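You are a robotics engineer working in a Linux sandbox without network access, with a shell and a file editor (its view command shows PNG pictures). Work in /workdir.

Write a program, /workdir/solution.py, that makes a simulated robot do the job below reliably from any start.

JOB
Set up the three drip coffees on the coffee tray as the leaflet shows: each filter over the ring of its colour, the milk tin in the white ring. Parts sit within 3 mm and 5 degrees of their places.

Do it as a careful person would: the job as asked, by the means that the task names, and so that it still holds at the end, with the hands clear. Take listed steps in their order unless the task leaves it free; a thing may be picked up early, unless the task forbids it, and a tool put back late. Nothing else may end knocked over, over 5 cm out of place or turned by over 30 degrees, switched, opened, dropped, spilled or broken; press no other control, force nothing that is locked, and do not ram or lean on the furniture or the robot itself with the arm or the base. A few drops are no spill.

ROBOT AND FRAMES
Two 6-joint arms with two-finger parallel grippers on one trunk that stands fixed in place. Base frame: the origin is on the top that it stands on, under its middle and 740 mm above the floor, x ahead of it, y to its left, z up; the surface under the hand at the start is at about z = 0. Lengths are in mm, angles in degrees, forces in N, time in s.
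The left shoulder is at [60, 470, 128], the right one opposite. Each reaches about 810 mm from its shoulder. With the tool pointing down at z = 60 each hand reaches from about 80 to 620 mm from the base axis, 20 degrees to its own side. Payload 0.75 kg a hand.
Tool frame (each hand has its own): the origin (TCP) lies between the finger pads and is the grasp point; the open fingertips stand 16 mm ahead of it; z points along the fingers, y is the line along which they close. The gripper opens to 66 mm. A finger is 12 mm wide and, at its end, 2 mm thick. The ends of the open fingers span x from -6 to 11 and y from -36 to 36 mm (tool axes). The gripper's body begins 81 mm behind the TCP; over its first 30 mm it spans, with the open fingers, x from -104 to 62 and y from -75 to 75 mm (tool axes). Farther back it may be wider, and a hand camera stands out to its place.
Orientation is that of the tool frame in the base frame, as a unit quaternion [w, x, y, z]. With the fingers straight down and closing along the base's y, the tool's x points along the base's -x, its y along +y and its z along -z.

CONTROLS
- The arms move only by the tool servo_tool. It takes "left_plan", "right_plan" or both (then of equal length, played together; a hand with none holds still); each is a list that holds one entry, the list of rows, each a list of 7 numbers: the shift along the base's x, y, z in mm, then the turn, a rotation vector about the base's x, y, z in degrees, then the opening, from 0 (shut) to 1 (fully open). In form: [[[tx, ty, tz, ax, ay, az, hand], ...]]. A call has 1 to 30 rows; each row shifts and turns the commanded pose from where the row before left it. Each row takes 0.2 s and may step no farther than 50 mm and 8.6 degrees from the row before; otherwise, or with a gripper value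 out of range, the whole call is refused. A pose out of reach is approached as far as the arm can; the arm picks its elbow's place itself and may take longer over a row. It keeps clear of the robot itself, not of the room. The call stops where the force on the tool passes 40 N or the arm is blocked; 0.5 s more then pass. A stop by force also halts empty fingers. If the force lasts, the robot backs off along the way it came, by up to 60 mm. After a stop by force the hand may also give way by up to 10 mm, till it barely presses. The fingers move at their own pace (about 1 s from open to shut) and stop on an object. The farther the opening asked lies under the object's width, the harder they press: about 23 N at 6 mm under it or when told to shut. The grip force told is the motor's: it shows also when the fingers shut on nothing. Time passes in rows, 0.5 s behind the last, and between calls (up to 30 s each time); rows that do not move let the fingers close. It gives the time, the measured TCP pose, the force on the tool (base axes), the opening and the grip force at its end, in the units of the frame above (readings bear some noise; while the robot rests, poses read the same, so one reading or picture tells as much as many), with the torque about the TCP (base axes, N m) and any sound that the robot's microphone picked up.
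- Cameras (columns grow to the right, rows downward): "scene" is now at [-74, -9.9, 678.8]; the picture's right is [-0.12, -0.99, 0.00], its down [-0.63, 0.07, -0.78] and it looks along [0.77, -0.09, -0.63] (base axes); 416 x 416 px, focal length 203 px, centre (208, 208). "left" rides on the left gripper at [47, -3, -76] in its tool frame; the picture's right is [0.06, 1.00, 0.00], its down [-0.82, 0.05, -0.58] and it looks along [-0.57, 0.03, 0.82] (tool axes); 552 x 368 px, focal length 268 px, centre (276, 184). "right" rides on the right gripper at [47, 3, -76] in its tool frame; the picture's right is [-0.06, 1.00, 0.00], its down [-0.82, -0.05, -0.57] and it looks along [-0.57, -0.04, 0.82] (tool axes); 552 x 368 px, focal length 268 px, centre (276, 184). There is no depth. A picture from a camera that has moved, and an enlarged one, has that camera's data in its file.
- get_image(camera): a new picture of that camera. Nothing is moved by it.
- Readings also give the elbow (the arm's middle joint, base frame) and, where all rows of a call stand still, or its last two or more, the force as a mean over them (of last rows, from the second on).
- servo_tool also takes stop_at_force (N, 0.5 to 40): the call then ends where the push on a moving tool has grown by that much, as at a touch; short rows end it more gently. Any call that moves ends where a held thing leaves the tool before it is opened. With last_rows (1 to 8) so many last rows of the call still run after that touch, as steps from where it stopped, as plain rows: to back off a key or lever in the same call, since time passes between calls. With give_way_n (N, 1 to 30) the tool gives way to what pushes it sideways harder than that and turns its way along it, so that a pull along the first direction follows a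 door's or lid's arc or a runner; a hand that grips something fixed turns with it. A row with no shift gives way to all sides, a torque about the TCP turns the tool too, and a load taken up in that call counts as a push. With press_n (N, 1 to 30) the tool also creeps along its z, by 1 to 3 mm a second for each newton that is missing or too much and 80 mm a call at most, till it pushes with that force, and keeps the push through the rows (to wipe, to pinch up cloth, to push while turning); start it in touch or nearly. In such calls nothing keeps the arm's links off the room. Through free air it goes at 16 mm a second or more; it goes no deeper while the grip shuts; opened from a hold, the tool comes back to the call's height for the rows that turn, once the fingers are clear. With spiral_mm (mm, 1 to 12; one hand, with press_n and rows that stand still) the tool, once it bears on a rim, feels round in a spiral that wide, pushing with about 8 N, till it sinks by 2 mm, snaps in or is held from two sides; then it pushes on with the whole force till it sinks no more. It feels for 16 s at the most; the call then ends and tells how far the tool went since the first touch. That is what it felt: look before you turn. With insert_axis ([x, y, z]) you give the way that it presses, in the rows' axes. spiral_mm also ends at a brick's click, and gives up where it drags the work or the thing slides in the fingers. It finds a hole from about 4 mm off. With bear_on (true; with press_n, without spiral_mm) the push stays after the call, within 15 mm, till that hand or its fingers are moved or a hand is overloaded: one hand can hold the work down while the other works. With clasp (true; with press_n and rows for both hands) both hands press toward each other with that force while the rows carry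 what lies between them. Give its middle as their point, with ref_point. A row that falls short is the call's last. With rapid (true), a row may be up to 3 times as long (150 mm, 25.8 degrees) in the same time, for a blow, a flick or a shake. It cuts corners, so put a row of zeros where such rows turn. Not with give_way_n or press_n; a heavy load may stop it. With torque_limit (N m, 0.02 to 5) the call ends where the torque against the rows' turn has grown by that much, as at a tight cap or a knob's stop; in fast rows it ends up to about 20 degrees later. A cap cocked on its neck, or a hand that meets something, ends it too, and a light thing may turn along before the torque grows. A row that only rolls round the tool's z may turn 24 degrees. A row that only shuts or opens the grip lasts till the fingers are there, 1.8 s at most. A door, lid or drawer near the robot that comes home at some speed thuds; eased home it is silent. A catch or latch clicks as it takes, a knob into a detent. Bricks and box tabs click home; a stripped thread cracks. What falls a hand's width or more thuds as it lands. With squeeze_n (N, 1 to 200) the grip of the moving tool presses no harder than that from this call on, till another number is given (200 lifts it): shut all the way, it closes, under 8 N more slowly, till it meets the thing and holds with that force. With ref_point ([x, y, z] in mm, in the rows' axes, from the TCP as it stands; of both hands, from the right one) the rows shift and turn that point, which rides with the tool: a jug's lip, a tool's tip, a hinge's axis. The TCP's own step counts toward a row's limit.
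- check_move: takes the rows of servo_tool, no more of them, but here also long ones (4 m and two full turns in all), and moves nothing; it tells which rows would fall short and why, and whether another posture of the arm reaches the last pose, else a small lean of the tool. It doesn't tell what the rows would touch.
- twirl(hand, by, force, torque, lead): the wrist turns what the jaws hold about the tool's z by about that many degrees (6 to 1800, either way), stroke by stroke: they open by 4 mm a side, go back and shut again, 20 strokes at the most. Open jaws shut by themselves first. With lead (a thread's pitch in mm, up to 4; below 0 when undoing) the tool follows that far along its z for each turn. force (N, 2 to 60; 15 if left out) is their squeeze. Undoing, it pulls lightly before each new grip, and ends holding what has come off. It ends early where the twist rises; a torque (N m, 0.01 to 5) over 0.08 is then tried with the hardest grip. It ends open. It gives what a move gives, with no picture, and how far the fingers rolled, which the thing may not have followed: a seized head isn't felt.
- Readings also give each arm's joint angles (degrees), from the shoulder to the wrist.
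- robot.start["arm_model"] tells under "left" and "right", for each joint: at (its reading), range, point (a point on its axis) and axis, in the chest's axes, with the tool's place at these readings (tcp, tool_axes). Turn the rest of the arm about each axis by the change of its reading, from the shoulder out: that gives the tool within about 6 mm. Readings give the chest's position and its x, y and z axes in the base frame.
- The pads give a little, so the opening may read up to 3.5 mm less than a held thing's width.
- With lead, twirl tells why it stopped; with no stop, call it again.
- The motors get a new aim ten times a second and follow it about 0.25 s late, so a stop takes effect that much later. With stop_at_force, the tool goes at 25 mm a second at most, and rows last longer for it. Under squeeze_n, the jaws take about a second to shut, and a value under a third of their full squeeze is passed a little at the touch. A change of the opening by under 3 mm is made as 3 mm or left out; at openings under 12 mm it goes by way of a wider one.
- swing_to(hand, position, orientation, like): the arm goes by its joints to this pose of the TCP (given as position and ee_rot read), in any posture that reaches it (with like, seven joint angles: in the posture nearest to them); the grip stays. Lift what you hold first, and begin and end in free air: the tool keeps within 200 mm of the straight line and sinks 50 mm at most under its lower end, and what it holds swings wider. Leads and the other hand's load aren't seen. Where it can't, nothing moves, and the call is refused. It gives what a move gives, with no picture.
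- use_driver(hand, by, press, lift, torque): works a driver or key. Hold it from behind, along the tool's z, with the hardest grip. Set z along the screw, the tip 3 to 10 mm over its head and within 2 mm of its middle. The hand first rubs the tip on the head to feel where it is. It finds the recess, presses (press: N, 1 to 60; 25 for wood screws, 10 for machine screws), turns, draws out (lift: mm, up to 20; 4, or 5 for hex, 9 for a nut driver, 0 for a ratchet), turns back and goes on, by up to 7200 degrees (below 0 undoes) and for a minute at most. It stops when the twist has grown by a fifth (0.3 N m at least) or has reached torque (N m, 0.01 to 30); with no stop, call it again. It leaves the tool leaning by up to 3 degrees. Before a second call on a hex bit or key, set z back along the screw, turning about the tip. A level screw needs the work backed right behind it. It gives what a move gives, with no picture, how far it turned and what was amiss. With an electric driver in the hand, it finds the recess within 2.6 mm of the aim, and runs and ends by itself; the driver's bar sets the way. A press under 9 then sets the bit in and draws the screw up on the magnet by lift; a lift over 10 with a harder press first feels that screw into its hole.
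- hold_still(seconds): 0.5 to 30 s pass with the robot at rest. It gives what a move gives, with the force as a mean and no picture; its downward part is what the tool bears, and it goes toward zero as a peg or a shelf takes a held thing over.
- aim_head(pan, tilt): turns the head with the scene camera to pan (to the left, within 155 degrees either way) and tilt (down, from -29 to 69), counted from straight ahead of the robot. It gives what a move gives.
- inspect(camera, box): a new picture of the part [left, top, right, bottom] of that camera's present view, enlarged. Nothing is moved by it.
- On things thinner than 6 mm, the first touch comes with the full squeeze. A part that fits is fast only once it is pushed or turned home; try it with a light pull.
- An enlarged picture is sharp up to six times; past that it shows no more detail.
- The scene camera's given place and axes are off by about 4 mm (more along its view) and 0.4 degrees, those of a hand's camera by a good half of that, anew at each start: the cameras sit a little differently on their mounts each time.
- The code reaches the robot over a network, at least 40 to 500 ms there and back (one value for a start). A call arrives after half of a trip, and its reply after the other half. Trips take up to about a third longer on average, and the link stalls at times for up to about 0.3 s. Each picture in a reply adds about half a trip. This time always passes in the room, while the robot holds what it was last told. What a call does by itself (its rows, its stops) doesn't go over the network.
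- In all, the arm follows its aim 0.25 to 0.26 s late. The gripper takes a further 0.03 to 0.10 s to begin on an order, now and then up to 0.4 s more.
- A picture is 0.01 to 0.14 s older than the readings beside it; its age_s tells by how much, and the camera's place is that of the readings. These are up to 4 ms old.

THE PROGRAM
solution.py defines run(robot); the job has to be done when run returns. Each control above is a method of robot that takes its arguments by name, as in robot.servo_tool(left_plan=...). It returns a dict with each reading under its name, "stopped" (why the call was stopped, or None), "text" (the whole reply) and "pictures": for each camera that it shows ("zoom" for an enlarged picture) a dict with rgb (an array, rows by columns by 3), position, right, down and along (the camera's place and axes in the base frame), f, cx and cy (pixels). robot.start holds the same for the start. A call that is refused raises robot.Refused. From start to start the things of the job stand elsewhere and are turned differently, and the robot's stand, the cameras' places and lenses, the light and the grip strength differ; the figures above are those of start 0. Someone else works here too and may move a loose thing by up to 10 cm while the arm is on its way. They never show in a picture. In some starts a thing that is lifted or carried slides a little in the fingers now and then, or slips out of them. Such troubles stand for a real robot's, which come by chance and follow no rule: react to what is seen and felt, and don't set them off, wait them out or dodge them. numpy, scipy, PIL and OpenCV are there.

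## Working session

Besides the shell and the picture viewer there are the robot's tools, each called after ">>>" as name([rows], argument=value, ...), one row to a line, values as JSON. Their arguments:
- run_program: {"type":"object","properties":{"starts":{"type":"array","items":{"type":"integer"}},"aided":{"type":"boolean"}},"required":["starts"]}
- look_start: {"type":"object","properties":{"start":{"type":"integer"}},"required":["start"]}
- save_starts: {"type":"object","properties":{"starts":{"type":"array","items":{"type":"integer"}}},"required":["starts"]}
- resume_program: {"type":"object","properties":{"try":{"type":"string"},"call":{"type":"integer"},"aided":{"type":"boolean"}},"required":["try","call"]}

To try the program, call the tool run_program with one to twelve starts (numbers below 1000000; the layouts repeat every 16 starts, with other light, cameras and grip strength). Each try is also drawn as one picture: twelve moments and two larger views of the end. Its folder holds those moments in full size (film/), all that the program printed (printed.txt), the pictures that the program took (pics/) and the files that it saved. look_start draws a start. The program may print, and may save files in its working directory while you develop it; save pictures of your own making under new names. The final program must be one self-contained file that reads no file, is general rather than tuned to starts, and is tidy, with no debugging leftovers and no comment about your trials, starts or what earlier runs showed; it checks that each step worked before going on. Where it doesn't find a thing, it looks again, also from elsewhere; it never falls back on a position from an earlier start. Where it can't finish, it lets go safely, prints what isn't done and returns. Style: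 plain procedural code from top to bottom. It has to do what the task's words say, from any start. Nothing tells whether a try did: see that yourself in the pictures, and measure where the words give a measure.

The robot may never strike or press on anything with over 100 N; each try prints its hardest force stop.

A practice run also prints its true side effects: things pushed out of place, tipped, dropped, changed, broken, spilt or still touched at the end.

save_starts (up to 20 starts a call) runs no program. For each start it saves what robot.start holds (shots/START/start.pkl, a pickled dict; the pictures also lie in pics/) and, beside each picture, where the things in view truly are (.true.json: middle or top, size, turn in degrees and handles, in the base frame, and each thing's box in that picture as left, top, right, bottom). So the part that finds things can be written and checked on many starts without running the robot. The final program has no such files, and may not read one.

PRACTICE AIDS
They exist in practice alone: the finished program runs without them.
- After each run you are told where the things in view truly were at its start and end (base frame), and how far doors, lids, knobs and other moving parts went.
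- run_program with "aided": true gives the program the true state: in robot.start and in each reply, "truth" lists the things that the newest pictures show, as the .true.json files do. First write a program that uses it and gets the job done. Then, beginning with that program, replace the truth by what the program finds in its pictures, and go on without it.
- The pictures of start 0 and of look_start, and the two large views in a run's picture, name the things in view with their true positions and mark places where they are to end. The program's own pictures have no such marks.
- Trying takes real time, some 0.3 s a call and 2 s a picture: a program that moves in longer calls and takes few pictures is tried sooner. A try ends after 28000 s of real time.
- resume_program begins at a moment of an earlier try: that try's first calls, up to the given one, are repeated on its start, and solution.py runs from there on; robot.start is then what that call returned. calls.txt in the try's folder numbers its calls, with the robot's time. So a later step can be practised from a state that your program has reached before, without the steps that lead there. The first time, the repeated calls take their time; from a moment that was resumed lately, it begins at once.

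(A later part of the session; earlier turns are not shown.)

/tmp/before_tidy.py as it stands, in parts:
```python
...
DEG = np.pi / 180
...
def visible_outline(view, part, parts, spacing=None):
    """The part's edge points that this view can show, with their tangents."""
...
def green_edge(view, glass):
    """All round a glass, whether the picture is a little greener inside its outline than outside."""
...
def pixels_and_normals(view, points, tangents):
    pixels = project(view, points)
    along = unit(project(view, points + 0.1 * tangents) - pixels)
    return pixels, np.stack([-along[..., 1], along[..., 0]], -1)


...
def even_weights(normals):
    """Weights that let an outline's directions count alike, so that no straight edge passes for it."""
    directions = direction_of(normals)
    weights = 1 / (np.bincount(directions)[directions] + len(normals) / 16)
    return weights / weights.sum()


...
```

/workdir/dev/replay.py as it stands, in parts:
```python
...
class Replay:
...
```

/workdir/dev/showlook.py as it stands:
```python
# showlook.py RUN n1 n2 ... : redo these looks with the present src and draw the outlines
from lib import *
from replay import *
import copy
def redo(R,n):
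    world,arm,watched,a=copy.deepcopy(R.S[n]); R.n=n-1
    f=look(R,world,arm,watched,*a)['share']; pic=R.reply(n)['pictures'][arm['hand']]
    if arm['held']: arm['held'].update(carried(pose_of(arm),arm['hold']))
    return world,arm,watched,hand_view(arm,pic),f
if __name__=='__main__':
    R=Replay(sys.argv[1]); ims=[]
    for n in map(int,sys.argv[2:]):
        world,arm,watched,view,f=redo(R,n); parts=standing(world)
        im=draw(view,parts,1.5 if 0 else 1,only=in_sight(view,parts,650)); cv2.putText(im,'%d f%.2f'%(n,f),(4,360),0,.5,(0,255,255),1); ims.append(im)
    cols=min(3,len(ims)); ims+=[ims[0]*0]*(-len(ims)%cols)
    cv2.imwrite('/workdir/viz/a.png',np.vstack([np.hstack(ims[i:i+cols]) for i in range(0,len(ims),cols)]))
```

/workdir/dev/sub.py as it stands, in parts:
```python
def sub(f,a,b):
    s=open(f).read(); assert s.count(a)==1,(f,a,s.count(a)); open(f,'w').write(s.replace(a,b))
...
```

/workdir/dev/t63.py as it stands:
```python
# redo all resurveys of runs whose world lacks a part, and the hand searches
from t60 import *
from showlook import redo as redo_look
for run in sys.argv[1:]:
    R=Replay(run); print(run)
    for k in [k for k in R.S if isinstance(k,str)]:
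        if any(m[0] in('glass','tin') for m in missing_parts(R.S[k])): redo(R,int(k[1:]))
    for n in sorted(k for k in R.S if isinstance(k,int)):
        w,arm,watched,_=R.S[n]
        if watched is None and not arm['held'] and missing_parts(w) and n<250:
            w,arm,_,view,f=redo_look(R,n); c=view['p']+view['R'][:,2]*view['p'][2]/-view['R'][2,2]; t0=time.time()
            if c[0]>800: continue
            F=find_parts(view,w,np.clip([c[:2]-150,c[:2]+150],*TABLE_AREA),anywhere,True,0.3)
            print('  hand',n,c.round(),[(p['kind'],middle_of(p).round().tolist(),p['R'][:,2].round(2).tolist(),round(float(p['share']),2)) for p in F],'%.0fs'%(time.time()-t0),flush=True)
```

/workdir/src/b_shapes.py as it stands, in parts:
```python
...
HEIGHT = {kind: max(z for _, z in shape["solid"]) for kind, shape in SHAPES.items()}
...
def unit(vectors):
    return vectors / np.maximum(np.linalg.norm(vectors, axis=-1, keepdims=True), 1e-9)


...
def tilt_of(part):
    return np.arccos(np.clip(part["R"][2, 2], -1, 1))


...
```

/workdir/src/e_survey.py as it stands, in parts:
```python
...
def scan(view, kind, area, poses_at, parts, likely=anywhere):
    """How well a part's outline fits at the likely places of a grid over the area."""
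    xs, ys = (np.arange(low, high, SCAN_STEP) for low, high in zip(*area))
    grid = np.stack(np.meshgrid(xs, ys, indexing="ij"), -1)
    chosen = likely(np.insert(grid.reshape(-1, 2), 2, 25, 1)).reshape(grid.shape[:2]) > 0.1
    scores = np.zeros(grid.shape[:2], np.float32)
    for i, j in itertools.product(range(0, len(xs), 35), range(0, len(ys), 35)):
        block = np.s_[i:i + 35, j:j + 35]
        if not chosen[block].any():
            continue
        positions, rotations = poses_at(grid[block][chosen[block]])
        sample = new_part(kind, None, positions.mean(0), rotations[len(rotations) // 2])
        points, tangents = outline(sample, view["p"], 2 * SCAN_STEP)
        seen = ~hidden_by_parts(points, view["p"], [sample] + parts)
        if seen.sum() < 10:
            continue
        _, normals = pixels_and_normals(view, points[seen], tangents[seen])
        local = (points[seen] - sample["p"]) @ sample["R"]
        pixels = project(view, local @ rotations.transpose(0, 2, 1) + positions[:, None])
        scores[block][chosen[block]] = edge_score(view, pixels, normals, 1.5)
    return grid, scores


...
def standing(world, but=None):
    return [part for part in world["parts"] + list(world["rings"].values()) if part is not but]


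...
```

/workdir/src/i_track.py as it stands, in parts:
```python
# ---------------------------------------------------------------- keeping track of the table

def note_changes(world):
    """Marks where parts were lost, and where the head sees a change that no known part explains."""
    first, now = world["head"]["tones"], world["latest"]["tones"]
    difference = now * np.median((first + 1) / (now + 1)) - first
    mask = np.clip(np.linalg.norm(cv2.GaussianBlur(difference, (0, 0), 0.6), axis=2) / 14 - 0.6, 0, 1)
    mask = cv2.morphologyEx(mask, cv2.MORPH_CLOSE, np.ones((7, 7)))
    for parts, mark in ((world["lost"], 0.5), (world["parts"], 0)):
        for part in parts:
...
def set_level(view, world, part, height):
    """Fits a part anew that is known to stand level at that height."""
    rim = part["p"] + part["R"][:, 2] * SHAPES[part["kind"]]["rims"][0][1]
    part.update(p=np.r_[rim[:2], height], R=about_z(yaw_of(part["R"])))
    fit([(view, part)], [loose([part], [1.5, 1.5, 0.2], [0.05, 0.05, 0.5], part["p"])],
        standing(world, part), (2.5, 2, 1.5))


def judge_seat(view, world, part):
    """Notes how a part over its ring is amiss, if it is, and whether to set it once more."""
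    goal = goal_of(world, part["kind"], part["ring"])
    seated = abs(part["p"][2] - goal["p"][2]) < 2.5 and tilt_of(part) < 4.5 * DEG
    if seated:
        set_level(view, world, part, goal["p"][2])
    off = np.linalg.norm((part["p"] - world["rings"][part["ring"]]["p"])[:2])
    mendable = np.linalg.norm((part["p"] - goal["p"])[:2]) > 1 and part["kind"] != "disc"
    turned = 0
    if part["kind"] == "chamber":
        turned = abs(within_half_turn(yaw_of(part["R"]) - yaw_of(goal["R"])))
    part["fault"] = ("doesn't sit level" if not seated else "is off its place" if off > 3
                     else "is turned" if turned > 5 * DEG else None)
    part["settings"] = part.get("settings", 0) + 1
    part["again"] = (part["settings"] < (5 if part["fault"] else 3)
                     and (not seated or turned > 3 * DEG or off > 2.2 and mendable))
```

View /workdir/viz/a.png

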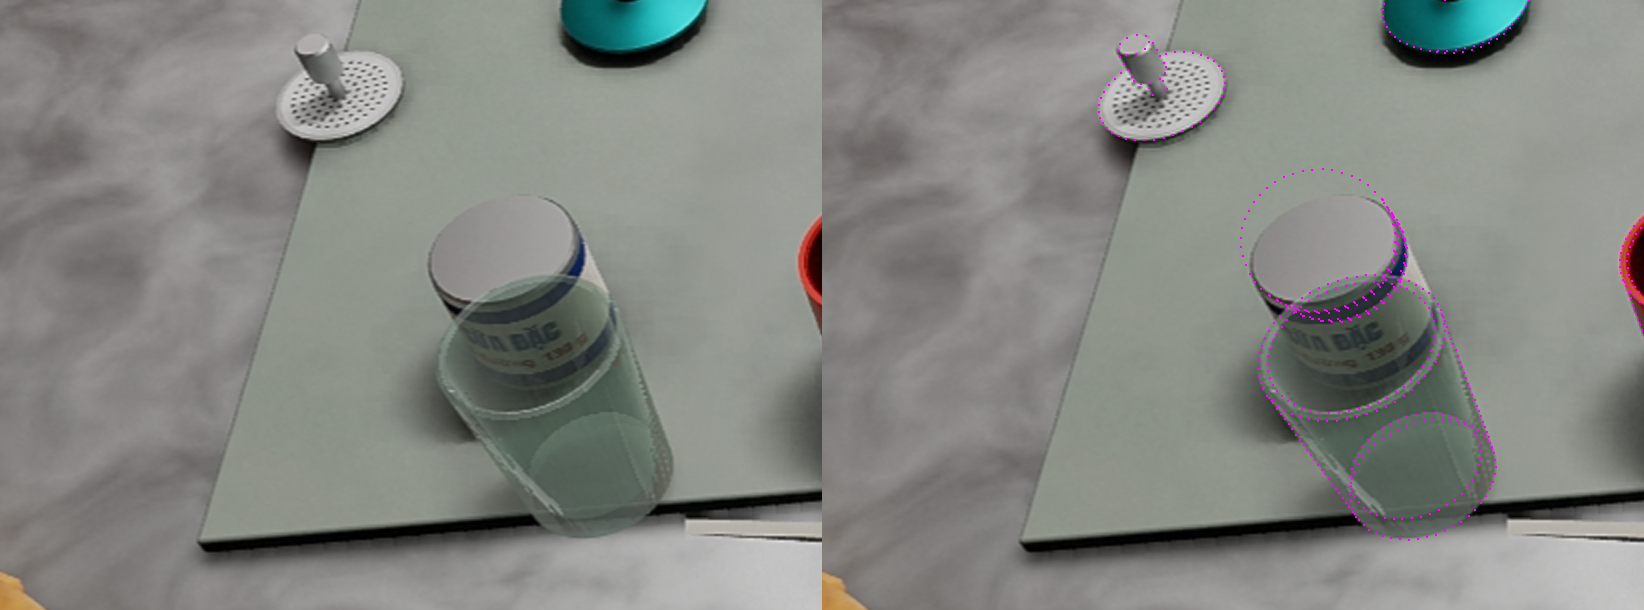

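```bash
cd /workdir/dev; cat > e1.py <<'EOF'
from sub import *
E,I='../src/e_survey.py','../src/i_track.py'
sub(E,'''    chosen = likely(np.insert(grid.reshape(-1, 2), 2, 25, 1)).reshape(grid.shape[:2]) > 0.1
''','''    chosen = np.max([likely(np.insert(grid.reshape(-1, 2), 2, height, 1))
                     for height in (25, max(25, HEIGHT[kind]))], 0).reshape(grid.shape[:2]) > 0.1
''')
sub(I,'''keeping track of the table

''','''keeping track of the table

# How far from its ring's middle a part may sit before it is set once more. Those that
# carry others get less, because the offsets add up.
LEEWAY = {"tin": 2.2, "glass": 2.2, "plate": 1.8, "chamber": 1.8, "disc": 2.7, "lid": 2.2}
DISC_PLAY = 1.9


''')
sub(I,'''        set_level(view, world, part, goal["p"][2])
    off =''','''        set_level(view, world, part, goal["p"][2])
    if seated and part["kind"] == "disc":
        aside = (part["p"] - goal["seat"]["p"]) * [1, 1, 0]
        part["p"] = part["p"] - unit(aside) * max(0, np.linalg.norm(aside) - DISC_PLAY)
    off =''')
sub(I,''' > 1 and part["kind"] != "disc"
''',''' > 1
''')
sub(I,'''or off > 2.2 and mendable))''','''or off > LEEWAY[part["kind"]] and mendable))''')
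EOF
python e1.py; rm e1.py; export OMP_NUM_THREADS=1; python lint.py 105; (python t60.py 025_start139 50; python t60.py 025_start137 211;  python t60.py 025_start137 308; python t60.py 025_start129 236; python t60.py 024_start130 104) > /tmp/a.txt 2>&1 & python t63.py 022_start0 022_start2 022_start5 > /tmp/b.txt 2>&1; python t60.py 023_start111 397 >> /tmp/b.txt; python t60.py 023_start113 173 >> /tmp/b.txt; wait; cut -c1-200 /tmp/a.txt /tmp/b.txt
```

```text
unused run
dups []
h_look.py 1 [(92, 107)]
no docstring ['note_reading', 'report', 'run']
r50 16s lost [] found [('tin', None, [427.0, 271.0, 34.0], [-0.0, -0.0, 1.0], 0.57)] missing []
r211 41s lost [] found [('glass', None, [402.0, -401.0, 35.0], [0.33, -0.94, 0.04], 0.84)] missing []
r308 45s lost [] found [('glass', None, [405.0, -365.0, 35.0], [0.83, -0.55, -0.02], 0.71)] missing []
r236 34s lost [] found [('glass', None, [632.0, 214.0, 33.0], [0.81, 0.58, 0.08], 0.9)] missing []
r104 21s lost [] found [] missing [('tin', None)]
022_start0
r37 12s lost [] found [('tin', None, [402.0, 350.0, 33.0], [-0.7, 0.71, 0.0], 1.19)] missing []
r133 20s lost [] found [('glass', None, [404.0, -379.0, 35.0], [-0.62, -0.78, 0.11], 0.91)] missing []
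022_start2
r38 10s lost [] found [('tin', None, [578.0, 214.0, 33.0], [-0.63, 0.78, 0.01], 1.03)] missing []
r132 18s lost [] found [('glass', None, [379.0, -293.0, 36.0], [-0.53, -0.84, 0.12], 0.56)] missing []
022_start5
r35 16s lost [] found [('tin', None, [420.0, 324.0, 32.0], [-0.62, 0.78, 0.0], 1.17)] missing []
r99 27s lost [] found [('glass', None, [432.0, -373.0, 48.0], [0.0, 0.0, 1.0], 0.76)] missing []
r397 93s lost [] found [('chamber', 'red', [593.0, 314.0, 44.0], [0.02, -0.26, 0.96], 1.02)] missing []
r173 53s lost [] found [('glass', None, [315.0, -275.0, 27.0], [-0.04, 1.0, 0.05], 0.74)] missing []
```

```bash
cd /workdir/dev; OMP_NUM_THREADS=1 python showlook.py 025_start137 149 246 284 303 307 345; grep -E "^(246|284|29[0-9]|30[0-7]) " ../runs/025_start137/notes.txt | cut -c1-170
```

```text
246    look f0.48 d[ 0.3 -0.1  0.2] [-0.1  0.1 -0. ] glass 0.36 [-0.4  0.7 -0.3] [-1.5 -0.6 -0.7]
246 AGAIN glass: 0.36>0.36 [0. 0. 0.] [0. 0. 0.]
246 FORGET glass: [ 388.2 -362.2   32.6]
246 TROUBLE it isn't where it was
246 RESURVEY
284    look f0.54 d[-0.4  0.6 -0.1] [0.  0.  0.1] glass 0.42 [0.4 0.2 0.1] [ 0.5  0.2 -0.1]
284 AGAIN glass: 0.42>0.42 [0. 0. 0.] [0. 0. 0.]
292    look f0.59 d[0.3 0.1 0.1] [ 0. -0. -0.] held 0.41 [-0.8 -0.2 -0.7] [-0.2  2.1  0. ] w54.5
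296    look f0.67 d[ 0.1 -0.1  0.3] [ 0.  -0.3 -0.2] held 0.37 [-0.3 -0.1 -1.2] [ 0.1  1.7 -0.2] w54.5
304    ease 8 [ 1.6 -0.7  0.7] tilt 9.5
307    look f0.57 d[-0.2 -0.  -0. ] [-0.2  0.   0.1] glass 0.35 [-0.1  0.7  0.4] [ 0.3  0.  -0. ]
307 AGAIN glass: 0.35>0.35 [0. 0. 0.] [0. 0. 0.]
307 FORGET glass: [ 394.4 -354.     8.4]
307 TROUBLE it isn't where it was let go
307 RESURVEYTraceback (most recent call last):
  File "/workdir/dev/showlook.py", line 13, in <module>
    world,arm,watched,view,f=redo(R,n); parts=standing(world)
                             ~~~~^^^^^
  File "/workdir/dev/showlook.py", line 6, in redo
    world,arm,watched,a=copy.deepcopy(R.S[n]); R.n=n-1
                                      ~~~^^^
KeyError: 303
```

```bash
cd /workdir/dev; OMP_NUM_THREADS=1 python showlook.py 025_start137 149 246 284 296 307 345
```

```text
(no output)
```

View /workdir/viz/a.png

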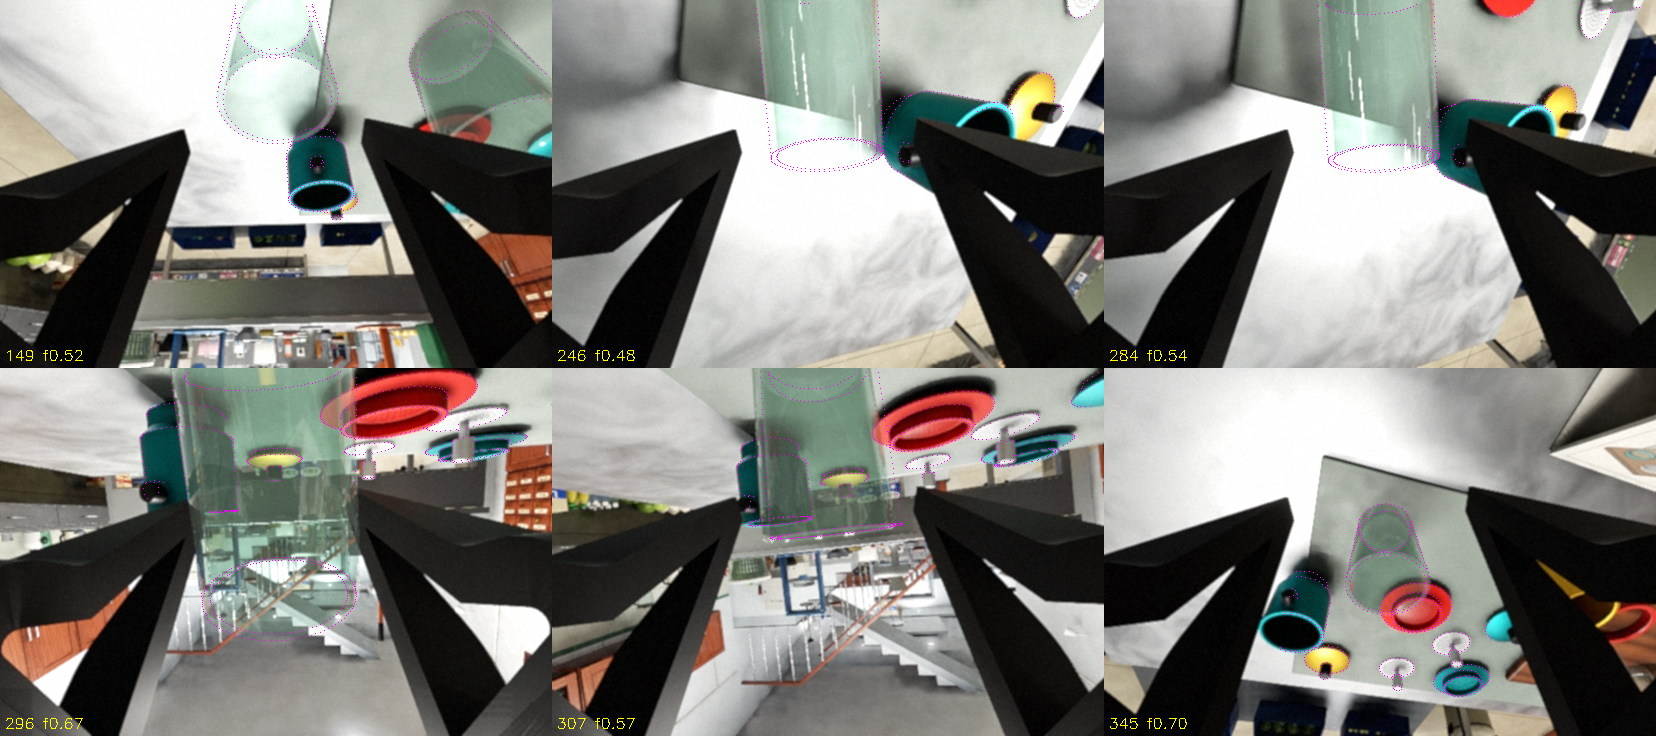

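```bash
cd /workdir/dev; cat > t79.py <<'EOF'
# low shares of the watched or held part, with the blown-out part of its outline and its green votes
from showlook import *
import re
for run in sys.argv[1:]:
    R=Replay(run); out=[]; lines=open(f'/workdir/runs/{run}/notes.txt').read().split('\n')
    for l in lines:
        m=re.match(r'\s*(\d+) AGAIN (\w+):\S* ([\d.-]+)>([\d.-]+)',l); h=re.match(r'\s*(\d+) +look .* held ([\d.]+)',l)
        if m and float(m[4])<.55 and not (run.endswith('130')): n=int(m[1])
        elif h and float(h[2])<.5: n=int(h[1])
        else: continue
        if n not in R.S: continue
        w,arm,watched,view,f=redo(R,n); part=watched if m else arm['held']
        if part is None: continue
        P,T=visible_outline(view,part,standing(w,part))
        if len(P)<5: out.append('%d %s unseen'%(n,part['kind'])); continue
        px,nm=pixels_and_normals(view,P,T); c,r=np.rint(px).astype(int).T; blown=(view['tones'][r,c].min(1)>235)@even_weights(nm)
        g=green_edge(view,part) if part['kind']=='glass' else np.zeros(1)
        out.append('%d %s%s t%.0f s%.2f blown%.2f green%.2f'%(n,'held ' if h else '',part['kind'],tilt_of(part)/DEG,part['share'],blown,g.mean() if len(g) else -1))
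    if out: print(run[1:3],run[9:],' | '.join(out),flush=True)
EOF
OMP_NUM_THREADS=1 python t79.py $(cd ../runs; ls -d 023* 024* 025*) | cut -c1-700
```

```text
23 107 107 lid t0 s0.00 blown0.00 green0.00
23 111 445 chamber t86 s0.33 blown0.09 green0.00 | 447 chamber t95 s0.35 blown0.07 green0.00 | 449 chamber t86 s0.29 blown0.09 green0.00 | 453 chamber t90 s0.41 blown0.00 green0.00 | 455 chamber t90 s0.37 blown0.00 green0.00 | 504 chamber t96 s0.29 blown0.07 green0.00 | 508 chamber t84 s0.45 blown0.00 green0.00 | 510 chamber t83 s0.36 blown0.18 green0.00 | 561 chamber t79 s0.32 blown0.00 green0.00 | 565 chamber t102 s0.47 blown0.00 green0.00 | 568 chamber t102 s0.00 blown0.00 green0.00 | 618 chamber t68 s0.29 blown0.00 green0.00 | 630 chamber t79 s0.36 blown0.00 green0.00 | 639 chamber t82 s0.36 blown0.00 green0.00 | 697 chamber t62 s0.38 blown0.00 green0.00
23 113 208 glass t89 s0.17 blown0.00 green0.24 | 210 glass t89 s0.22 blown0.00 green0.34 | 213 glass t89 s0.38 blown0.00 green0.57 | 221 glass t88 s0.22 blown0.00 green0.51 | 227 glass t85 s0.24 blown0.00 green0.35 | 231 glass t11 s0.16 blown0.00 green0.16
23 114 312 chamber t0 s0.16 blown0.00 green0.00
23 118 301 chamber t0 s0.20 blown0.00 green0.00
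23 119 403 disc t10 s0.53 blown0.45 green0.00
23 121 46 lid t0 s0.02 blown0.00 green0.00
24 111 76 glass t0 s0.12 blown0.00 green0.11
24 124 208 plate t4 s0.46 blown0.00 green0.00 | 360 disc t0 s0.00 blown0.13 green0.00
24 130 438 held glass t2 s0.48 blown0.00 green0.78
25 128 114 glass t10 s0.11 blown0.00 green0.11
25 133 97 glass t0 s0.15 blown0.02 green0.55
25 136 45 lid t0 s0.01 blown0.00 green0.00
25 137 149 glass t0 s0.44 blown0.36 green0.87 | 246 glass t86 s0.36 blown0.51 green0.69 | 282 glass t86 s0.51 blown0.20 green0.88 | 284 glass t86 s0.42 blown0.39 green0.73 | 292 held glass t88 s0.41 blown0.38 green0.97 | 296 held glass t16 s0.37 blown0.04 green0.72 | 307 glass t0 s0.35 blown0.00 green0.59 | 343 glass t91 s0.22 blown0.00 green0.53
25 139 49 tin t0 s0.09 blown0.00 green0.00
```

```bash
cd /workdir; wc -l src/*.py; cat dev/build.sh; python dev/lint.py 105
```

```text
    19 src/a_head.py
   190 src/b_shapes.py
   240 src/c_vision.py
   129 src/d_arm.py
   401 src/e_survey.py
   560 src/f_plan.py
   215 src/g_motion.py
   264 src/h_look.py
   216 src/i_track.py
   249 src/j_job.py
  2483 total
#!/bin/bash
# dev/build.sh [extra files]: solution.py = src parts + extras
cd /workdir
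cat src/[a-y]_*.py "$@" > solution.py
python3 -m py_compile solution.py && echo built $(wc -l < solution.py) lines
unused run
dups []
h_look.py 1 [(92, 107)]
no docstring ['note_reading', 'report', 'run']
```

```bash
cd /workdir; cat src/h_look.py
```

```text
# ---------------------------------------------------------------- looking with a hand

HAND_REACHES = (7, 5, 3, 2, 1.5, 1.5)


def find_mount(arm, picture):
    """Where the hand's camera truly sits on the tool, by how it sees the open fingers."""
    view = view_of(picture)
    view["p"], view["R"] = hold_of(arm["read"], view)
    fingers = dict(new_part("fingers", None, [0, 0, 0]), lines=FINGER_LINES)
    steps = np.c_[view["R"].T * [[0.6], [0.6], [1.5]], np.zeros((3, 3))]
    twist, _ = best_twist(view, *visible_outline(view, fingers, []),
                          twist_grid((steps[0], 12), (steps[1], 12), (steps[2], 6)), np.zeros(3), 1.2)
    shift_body(view, -twist, np.zeros(3))
    share, _ = fit([(view, fingers)], [loose([view], 3, 0.3, [0, 0, 10])], [], (3, 2, 1.5))[0]
    return share, (view["p"], view["R"])


def carried(pose, hold):
    """The place and axes of something that rides with the tool."""
    return {"p": pose[0] + pose[1] @ hold[0], "R": pose[1] @ hold[1]}


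def hand_view(arm, picture):
    view = dict(view_of(picture), **carried(pose_of(arm), arm["mount"]))
    position, axes = arm["mount"]
    view["blocks"] = gripper_blocks((-position @ axes, axes.T), arm["width"], 1.5, False)
    return view


def fade_nearby_error(arm):
    """Lets go of the error that held only where the hand last looked from."""
    position = pose_of(arm)[0]
    kept = 0.95 * np.exp(-np.linalg.norm(position - arm["looked_from"]) / 150)
    arm["looked_from"] = position
    arm["errors"][NEARBY] *= kept
    arm["spread"][NEARBY] *= kept
    arm["spread"][:, NEARBY] *= kept
    arm["spread"][NEARBY, NEARBY] += (1 - kept ** 2) * np.diag(ERROR_SIZES[NEARBY] ** 2)


def error_slopes(arm):
    """How the tool's true pose changes with each of the arm's errors."""
    pose = pose_of(arm)
    return np.array([twist_between(pose, true_pose(arm["hand"], arm["q"], arm["errors"] + step))
                     / step.sum() for step in np.diag(0.01 * ERROR_SIZES)]).T


def overall_share(support):
    return sum(share * count for share, count in support) / (sum(count for _, count in support) + 20)


def unsure_ways(view, points, spread, pivot):
    """The hand's spread as six twists, and by how many pixels each moves the points, largest first."""
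    sample = points[::len(points) // 60 + 1]
    slopes = np.array([(project(view, pivot + (sample - pivot) @ turn(step[3:]).T + step[:3])
                        - project(view, sample)).ravel() / 1e-4 for step in 1e-4 * np.eye(6)]).T
    root = np.linalg.cholesky(spread)
    _, sizes, ways = np.linalg.svd(slopes @ root / np.sqrt(len(sample)), full_matrices=False)
    return ways @ root.T, sizes


def fitted_twist(view, parts, spread, pivot, twist):
    """Fits the hand from that twist on. Returns the share of the outlines found, and the twist."""
    trial = dict(view)
    shift_body(trial, twist, pivot)
    hand = {"bodies": [trial], "pivot": pivot, "prior": np.linalg.inv(spread), "twist": twist}
    support = fit([(trial, part) for part in parts], [hand], parts, HAND_REACHES)
    return overall_share(support), hand["twist"]


def rough_twist(view, parts, riders, spread, pivot):
    """The twist of the hand, within its spread, that lays the known things on the edges.

    While the hand is very unsure, a fit can settle on a wrong pose; so it is begun anew
    from all around for as long as that makes it better.
    """
    outlines = [visible_outline(view, part, parts + riders) for part in parts]
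    points, tangents = (np.vstack(each) for each in zip(*outlines))
    if len(points) < 30:
        return np.zeros(6)
    ways, sizes = unsure_ways(view, points, spread, pivot)
    axes = [(way * 3 / count, count) for way, size, most in zip(ways, sizes, (22, 22, 5, 3))
            if (count := min(most, int(1.5 * size)))]
    if not axes:
        return np.zeros(6)
    twist = -best_twist(view, points, tangents, twist_grid(*axes), pivot, 1.5)[0]
    hops = [side * way * min(2, 5 / size) for way, size in zip(ways[2:], sizes[2:]) if size > 1
            for side in (1, -1)]
    share = 0
    while hops:
        better, onward = max((fitted_twist(view, parts, spread, pivot, twist + hop) for hop in [0] + hops),
                             key=lambda result: result[0])
        if better < share + 0.02:
            break
        share, twist = better, onward
    return twist


def in_sight(view, parts, farthest):
    middles = np.array([middle_of(part) for part in parts])
    depths = (middles - view["p"]) @ view["R"][:, 2]
    seen = inside(view, project(view, middles), -80) & (depths > 20) & (depths < farthest)
    return [part for part, shows in zip(parts, seen) if shows]


def between_pads(part, pose):
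    """The unknown for a held part: it can shift and swing along the pads, but hardly across."""
    unknown = loose([part], [3, 0.6, 3], [1.5, 4, 1.5], pose[0] + 10 * pose[1][:, 2])
    frame = np.kron(np.eye(2), pose[1])
    unknown["prior"] = frame @ unknown["prior"] @ frame.T
    return unknown


def follow_handles(view, part, others):
    """Turns a chamber about its axis, by up to 25 degrees, till its handles lie on their edges."""
    for degrees, count in ((1.5, 16), (0.4, 6)):
        points, tangents = visible_outline(view, part, others, 1.0)
        own = np.linalg.norm(((points - part["p"]) @ part["R"])[:, :2], axis=1) > 30
        if own.sum() < 15:
            return
        twists = twist_grid((np.r_[0, 0, 0, degrees * DEG * part["R"][:, 2]], count))
        twist, score = best_twist(view, points[own], tangents[own], twists, part["p"], 1.2)
        if score < 0.2:
            return
        shift_body(part, twist, part["p"])


def find_held(view, part, pose, others):
    """Fits the held part; if it isn't where it was, searches along the pads. Returns its share."""
    share, _ = fit([(view, part)], [between_pads(part, pose)], others)[0]
    pivot, (x, y, z) = pose[0] + 10 * pose[1][:, 2], pose[1].T
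    twists = twist_grid((np.r_[x, 0, 0, 0], 10), (np.r_[z, 0, 0, 0], 12),
                        (np.r_[0, 0, 0, 2 * DEG * y], 10))
    before = dict(part)
    for swung, enough in ((0, 0.7), (35, 0.5), (-35, 0.5)):
        if share >= enough:
            break
        trial = dict(before)
        shift_body(trial, np.r_[0, 0, 0, swung * DEG * y], pivot)
        points, tangents = visible_outline(view, trial, others)
        if len(points) > 10:
            shift_body(trial, best_twist(view, points, tangents, twists, pivot, 2.0)[0], pivot)
        better, count = fit([(view, trial)], [between_pads(trial, pose)], others)[0]
        if better > share + 0.1 and count > 30:
            part.update(p=trial["p"], R=trial["R"])
            share = better
    if part["kind"] == "chamber":
        follow_handles(view, part, others)
    return share


def find_again(view, part, others):
    """Searches a finger's width around a part's place, also for it tipped. Returns its share."""
    trial = dict(part)
    pixel = np.linalg.norm(middle_of(part) - view["p"]) / view["f"]
    for shift, degrees in ((3.0, 5.0), (1.0, 2.0)):
        points, tangents = visible_outline(view, trial, others)
        if len(points) < 20:
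            return 0
        pivot = points.mean(0)
        twists = tilts_and_shifts(trial, [(shift, 4), (shift, 4), (shift, 3)], degrees, 3)
        blur = max(1.0, round(0.6 * shift / pixel))
        shift_body(trial, best_twist(view, points, tangents, twists, pivot, blur)[0], pivot)
    share, _ = fit([(view, trial)], [loose([trial], 3, 3, pivot)], others, (3, 2, 1.5, 1.5))[0]
    if share > max(0.5, part.get("share", 0) + 0.1):
        part.update(p=trial["p"], R=trial["R"], share=share)
    return part.get("share", 0)


def look(robot, world, arm, watched=None, shift=1.0, degrees=0.2):
    """Takes a picture with the hand and learns from it where the hand truly is.

    The held part and the watched one are fitted too, the latter as far as the shift and
    the degrees allow. Both get "share", the share of their outline that was found, and
    the view that is returned gets that share for all that stands in sight. What should
    show but doesn't is marked as doubted.
    """
    fade_nearby_error(arm)
    picture = robot.get_image(camera=arm["hand"])["pictures"][arm["hand"]]
    view, pose, held = hand_view(arm, picture), pose_of(arm), arm["held"]
    riders = [view]
    if held:
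        held.update(carried(pose, arm["hold"]))
        held["share"] = find_held(view, held, pose, standing(world, held))
        arm["hold"] = hold_of(pose, held)
        riders.append(held)
    if watched:
        watched["share"] = 0
    parts = in_sight(view, standing(world, held), 650)
    if not parts:
        return dict(view, share=0)
    marks = [dict(part) for part in parts]
    slopes = error_slopes(arm)
    spread = slopes @ arm["spread"] @ slopes.T
    hand = {"bodies": riders, "pivot": pose[0], "prior": np.linalg.inv(spread)}
    sightings = [(view, mark) for mark in marks]
    hand["twist"] = rough_twist(view, marks, riders[1:], spread, pose[0])
    for body in riders:
        shift_body(body, hand["twist"], pose[0])
    unknowns = [loose([mark], shift, degrees, mark["p"]) if part is watched
                else loose([mark], [0.5, 0.5, 0.3], 0.2, mark["p"]) for part, mark in zip(parts, marks)]
    support = fit(sightings, [hand] + unknowns, marks + riders[1:], HAND_REACHES)
    found = overall_share(support)
    if found > 0.3:
        gain = arm["spread"] @ slopes.T @ hand["prior"]
        arm["errors"] += gain @ hand["twist"]
        arm["spread"] -= gain @ (spread - hand["spread"]) @ gain.T
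        for part, mark, (share, count) in zip(parts, marks, support):
            if part is watched:
                part["share"] = share
                if share > 0.35:
                    part.update(p=mark["p"], R=mark["R"])
            elif share < 0.2 and count > 45:
                part["doubted"] = True
    if held:
        held.update(carried(pose_of(arm), arm["hold"]))
    return dict(view, share=found, **carried(pose_of(arm), arm["mount"]))


def check_place(robot, world, arm, part, shift, degrees):
    """Looks at a part at rest and corrects its place. Returns the view if it was found."""
    view = look(robot, world, arm, part, shift, degrees)
    if part["share"] < (0.4 if part["kind"] == "disc" and part.get("seat") else 0.6):
        find_again(view, part, standing(world, part))
    if part["kind"] == "chamber" and part["share"] > 0.4:
        if not part.get("handles"):
            turn_handles(view, part, standing(world, part))
        follow_handles(view, part, standing(world, part))
    if part["kind"] == "tin" and part["share"] > 0.4 and is_fallen(part):
        read_label(view, part, standing(world, part))
    return view if part["share"] > 0.4 else None


def overlooking(hand, place, distance, height, swerve=0):
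    """A pose from which the hand's camera has the place in sight, so far out from the shoulder."""
    heading = heading_of(hand, place)
    position = SHOULDER[hand] * [1, 1, 0] + about_z(heading) @ [distance, 0, height]
    axes = pointing(heading + swerve * DEG, max(0, distance - 400) / 4 * DEG)
    return leaned(hand, (position, axes), 20)


def get_bearings(robot, world, arm):
    """Finds the camera's mount, then the arm's errors from two high views of the tray.

    Returns whether the hand made out the things on the table.
    """
    hand, tray = arm["hand"], world["tray"]["p"]
    own_side = tray + 0.45 * (SHOULDER[hand] - tray) * [0, 1, 0]
    best, good = -1, 0
    for place, distance, height, swerve in ((own_side, 400, 210, 0), (tray, 480, 215, 8),
                                            (tray, 440, 240, -8), (own_side, 450, 180, 0)):
        if not travel(robot, world, arm, overlooking(hand, place, distance, height, swerve)):
            continue
        if best < 0.8:
            share, mount = find_mount(arm, robot.get_image(camera=hand)["pictures"][hand])
            if share > best:
                best, arm["mount"] = share, mount
        good += look(robot, world, arm)["share"] > 0.3
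        if good == 2:
            break
    return good > 0
```

```bash
cd /workdir; cat src/j_job.py
```

```text
# ---------------------------------------------------------------- taking and setting down

PINCH = np.array([0, 0, 10.0])
# A part is let go this far over its seat, so that it isn't dragged along it.
FALL = 2.8


def release(robot, arm, opening):
    """Opens the fingers and draws them back along their length."""
    arm["held"] = None
    set_opening(robot, arm, opening)
    follow(robot, arm, [backed_off(pose_of(arm), BACK_OFF)])


def check_hold(robot, world, arm, seat=None):
    """Looks how the part sits in the fingers. Returns what went wrong, or None."""
    view = look(robot, world, arm, seat, 0.7)
    if arm["held"]["share"] < 0.35:
        return "it can't be made out in the fingers"
    return "its seat can't be made out" if seat and view["share"] < 0.3 else None


def still_holds(arm):
    return arm["width"] > arm["gripped"] - 6


def take(robot, world, arm, move):
    """Grips and lifts the part. Returns what went wrong, or None."""
    part = move["part"]
    low, _, width, wide, _ = grip_of(part, move["lean"])
    arm["opening"] = wide
    planned = gripping(part, move["lean"], move["take"])
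    if not travel(robot, world, arm, backed_off(planned, BACK_OFF)):
        return "the hand didn't get to it"
    if not check_place(robot, world, arm, part, 1.0, 0.3 if tilt_of(part) < DEG else 3.0):
        forget(world, part)
        return "it isn't where it was"
    pose = gripping(part, move["lean"], move["take"])
    if distance_between(planned, pose) > 20 or any(other.get("doubted") for other in standing(world)):
        return "things have moved"
    pose = leaned(arm["hand"], pose, 3)
    if not (follow(robot, arm, [backed_off(pose, 16)])
            and ease_to(robot, arm, pose, PINCH, pose[1][:, 2], 1.3)):
        release(robot, arm, wide)
        return "the fingers didn't get round it"
    set_opening(robot, arm, 0)
    if abs(arm["width"] + 1 - width) > 4.5:
        release(robot, arm, wide)
        forget(world, part)
        return "the fingers didn't close on it"
    pose = pose_of(arm)
    pinched = part["p"] + part["R"][:, 2] * low
    part["p"] = part["p"] - pose[1][:, 1] * ((pinched - pose[0]) @ pose[1][:, 1])
    arm.update(held=part, hold=hold_of(pose, part), gripped=arm["width"])
    lifted = shifted(pose, (LIFT + depth_of(part)) * UP)
    part.update(seat=None, ring=None, costs={})
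    if not (follow(robot, arm, [lifted]) and still_holds(arm)):
        return "it didn't come up with the hand"
    return check_hold(robot, world, arm)


def present_goal(world, move):
    """The move's goal by the latest knowledge of its seat."""
    goal = move["goal"]
    if goal.get("ring") is None:
        return goal
    return setting_down(goal_of(world, goal["kind"], goal["ring"]), move["lean"], move["put"])


def putting(world, arm, move):
    """The tool's pose that brings the part, as it is held, to its goal; None if there is none."""
    hand, (place, held_axes), goal = arm["hand"], arm["hold"], present_goal(world, move)
    seat, opening = goal.get("seat"), grip_of(goal, move["lean"])[4]
    others = [part for part in standing(world, arm["held"]) if part is not seat]
    for swerve in (0,) if goal["kind"] == "chamber" and seat else (0, 10, -10, 20, -20):
        axes = gripping(goal, move["lean"], move["put"] + swerve * DEG)[1]
        axes = aligning(axes @ held_axes[:, 2], goal["R"][:, 2]) @ axes
        if goal["kind"] == "chamber" and seat:
            axes = about_z(within_half_turn(yaw_of(goal["R"]) - yaw_of(axes @ held_axes))) @ axes
        level = axes
        for _ in range(3):
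            axes = leaned(hand, (goal["p"] - axes @ place, axes), 3)[1]
        if np.linalg.norm(turn_of(axes @ level.T)) > 2.5 * DEG:
            continue
        for higher in range(25 if goal["kind"] == "disc" and seat else 4):
            pose = goal["p"] - axes @ place + higher * UP, axes
            points, margins = robot_points(hand, [pose, backed_off(pose, 20)], opening)
            if (reach_left(hand, pose) > 0
                    and clearance(points, margins, others, [world["leaflet"]]).min() > -2
                    and clearance(points, margins, [seat] if seat else [], world["ground"]).min() > -1):
                return pose
    return None


def put(robot, world, arm, move, anyhow=False):
    """Carries the held part to its goal and lowers it. Returns what went wrong, or None."""
    hand, goal = arm["hand"], move["goal"]
    seat = goal.get("seat")
    watched = seat if seat and seat["kind"] != "ring" else None
    for _ in range(3):
        if (pose := putting(world, arm, move)) is None:
            return "it has shifted too far in the fingers"
        rim = goal["p"][2] + move["rise"] - HOVER
        gate = max(0, rim - place_of(pose, arm["hold"][0])[2])
        over = leaned(hand, shifted(pose, (gate + HOVER) * UP), 5)
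        if not (travel(robot, world, arm, over, anyhow) and still_holds(arm)):
            return "it didn't get to its place"
        for height, tolerance in ((FALL, 0.7), (FALL, 0.9)) if seat else ((1.5, 3),):
            if (trouble := check_hold(robot, world, arm, watched)) and not anyhow:
                return trouble
            if (pose := putting(world, arm, move)) is None:
                return "it has shifted too far in the fingers"
            arrived = ease_to(robot, arm, shifted(pose, height * UP), arm["hold"][0], -UP, tolerance,
                              gate - height)
            if not still_holds(arm):
                return "it slipped out"
            if not arrived:
                break
        if arrived or anyhow:
            return None
        follow(robot, arm, [over])
    return "it doesn't go into its seat"


def let_go(robot, world, arm, move):
    """Opens the fingers, backs off, and looks whether the part stands where it should."""
    part, goal = arm["held"], move["goal"]
    part.update(carried(pose_of(arm), arm["hold"]))
    release(robot, arm, grip_of(part, move["lean"])[4])
    if goal.get("ring"):
        height = goal_of(world, part["kind"], goal["ring"])["p"][2]
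    else:
        height = resting(world, part["p"][None, :2])[0][0, 2]
    if not is_fallen(goal):
        part.update(p=np.r_[part["p"][:2], height], R=aligning(part["R"][:, 2], UP) @ part["R"],
                    seat=goal.get("seat"), ring=goal.get("ring"))
    if not (view := check_place(robot, world, arm, part, [2, 2, 1], [1.5, 1.5, 3])):
        forget(world, part)
        return "it isn't where it was let go"
    if goal.get("ring"):
        judge_seat(view, world, part)
    elif rests_level(world, part):
        set_level(view, world, part, height)
    return None


def set_aside(robot, world, arm, move):
    """After trouble, sets down what the hand holds on a free spot nearby."""
    part, hand = arm["held"], arm["hand"]
    here = pose_of(arm)[0]
    spots = sorted(free_spots(world, part), key=lambda pair: np.linalg.norm((pair[0] - here)[:2]) / 50
                   + max(0, 30 - pair[1]) / 4 + stretch(hand, pair[0]))
    for spot, _ in spots[::2]:
        if not still_holds(arm):
            break
        azimuth = heading_of(hand, spot)
        upright = dict(part, p=spot, R=np.eye(3), seat=None, ring=None)
        stop = setting_down(upright, move["lean"], azimuth)
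        if is_fallen(move["goal"]):
            stop = laid_at(move["goal"], spot, azimuth)
        aside = dict(move, goal=stop, put=azimuth, rise=HOVER)
        if putting(world, arm, aside) and put(robot, world, arm, aside, anyhow=True) is None:
            let_go(robot, world, arm, aside)
            return
    lose(robot, world, arm, move)


def lose(robot, world, arm, move):
    """Takes the hand away from a part that has left it, and notes where that part may be."""
    part, goal = arm["held"], move["goal"]
    part.update(carried(pose_of(arm), arm["hold"]))
    if goal.get("ring") and np.linalg.norm((part["p"] - goal["p"])[:2]) < 20:
        seated = goal_of(world, part["kind"], goal["ring"])
        part.update(p=seated["p"], seat=seated["seat"], ring=seated["ring"])
    forget(world, part)
    release(robot, arm, arm["width"] + 6 if still_holds(arm) else grip_of(part, move["lean"])[4])


def do_move(robot, world, move):
    """Takes a part and sets it down. Returns what went wrong, or None."""
    arm, part = world["arms"][move["hand"]], move["part"]
    if not make_ready(robot, world, arm):
        return "the hand's camera doesn't make out the table"
    trouble = take(robot, world, arm, move) or put(robot, world, arm, move)
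    if trouble is None:
        return let_go(robot, world, arm, move)
    if arm["held"] and not still_holds(arm):
        lose(robot, world, arm, move)
        return "it slipped out"
    part.setdefault("failed", []).append(move)
    if arm["held"]:
        set_aside(robot, world, arm, move)
    return trouble


# ---------------------------------------------------------------- the job

MOST_MOVES, MOST_TROUBLES = 70, 14


def name_of(kind, colour):
    return f"{colour} {kind}" if colour else kind


def set_up(robot, world):
    """Moves part after part. It ends when a fresh look shows nothing more that can be done."""
    measure_reach(robot, world)
    search_by_hand(robot, world)
    troubles, just_looked = 0, False
    for _ in range(MOST_MOVES):
        move = next_move(world)
        if move is None and just_looked or troubles == MOST_TROUBLES:
            return
        trouble = do_move(robot, world, move) if move else None
        if trouble:
            print(f"The {name_of(move['part']['kind'], move['part']['colour'])}: {trouble}.")
            troubles += 1
        just_looked = move is None
        if just_looked:
            for part in list(filter(is_fallen, world["parts"])):
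                forget(world, part)
        if trouble or move is None or any(part.get("doubted") for part in standing(world)):
            resurvey(robot, world)


def report(world):
    faults = [f"there is no {goal['kind']} at the {goal['ring']} ring"
              for goal in open_goals(world, COUNT)]
    faults += [f"the {part['kind']} at the {part['ring']} ring {part['fault']}"
               for part in world["parts"] if part.get("ring") and part["fault"]]
    if faults:
        print("Not done: " + "; ".join(faults) + ".")
    else:
        print("The three coffees and the tin are set up.")


def run(robot):
    world = {"arms": {hand: new_arm(hand, robot.start) for hand in HANDS}, "parts": [], "lost": []}
    rows = [[[0, 0, 20, 0, 0, 0, 1]] * 2]
    robot.servo_tool(left_plan=rows, right_plan=rows)
    for hand, arm in world["arms"].items():
        swing(robot, arm, (HOME[hand], pointing(0, 0)))
    if not first_survey(robot, world):
        print("Not done: the coffee tray wasn't found, and nothing was moved.")
        return
    set_up(robot, world)
    for arm in world["arms"].values():
        park(robot, world, arm)
    report(world)
```

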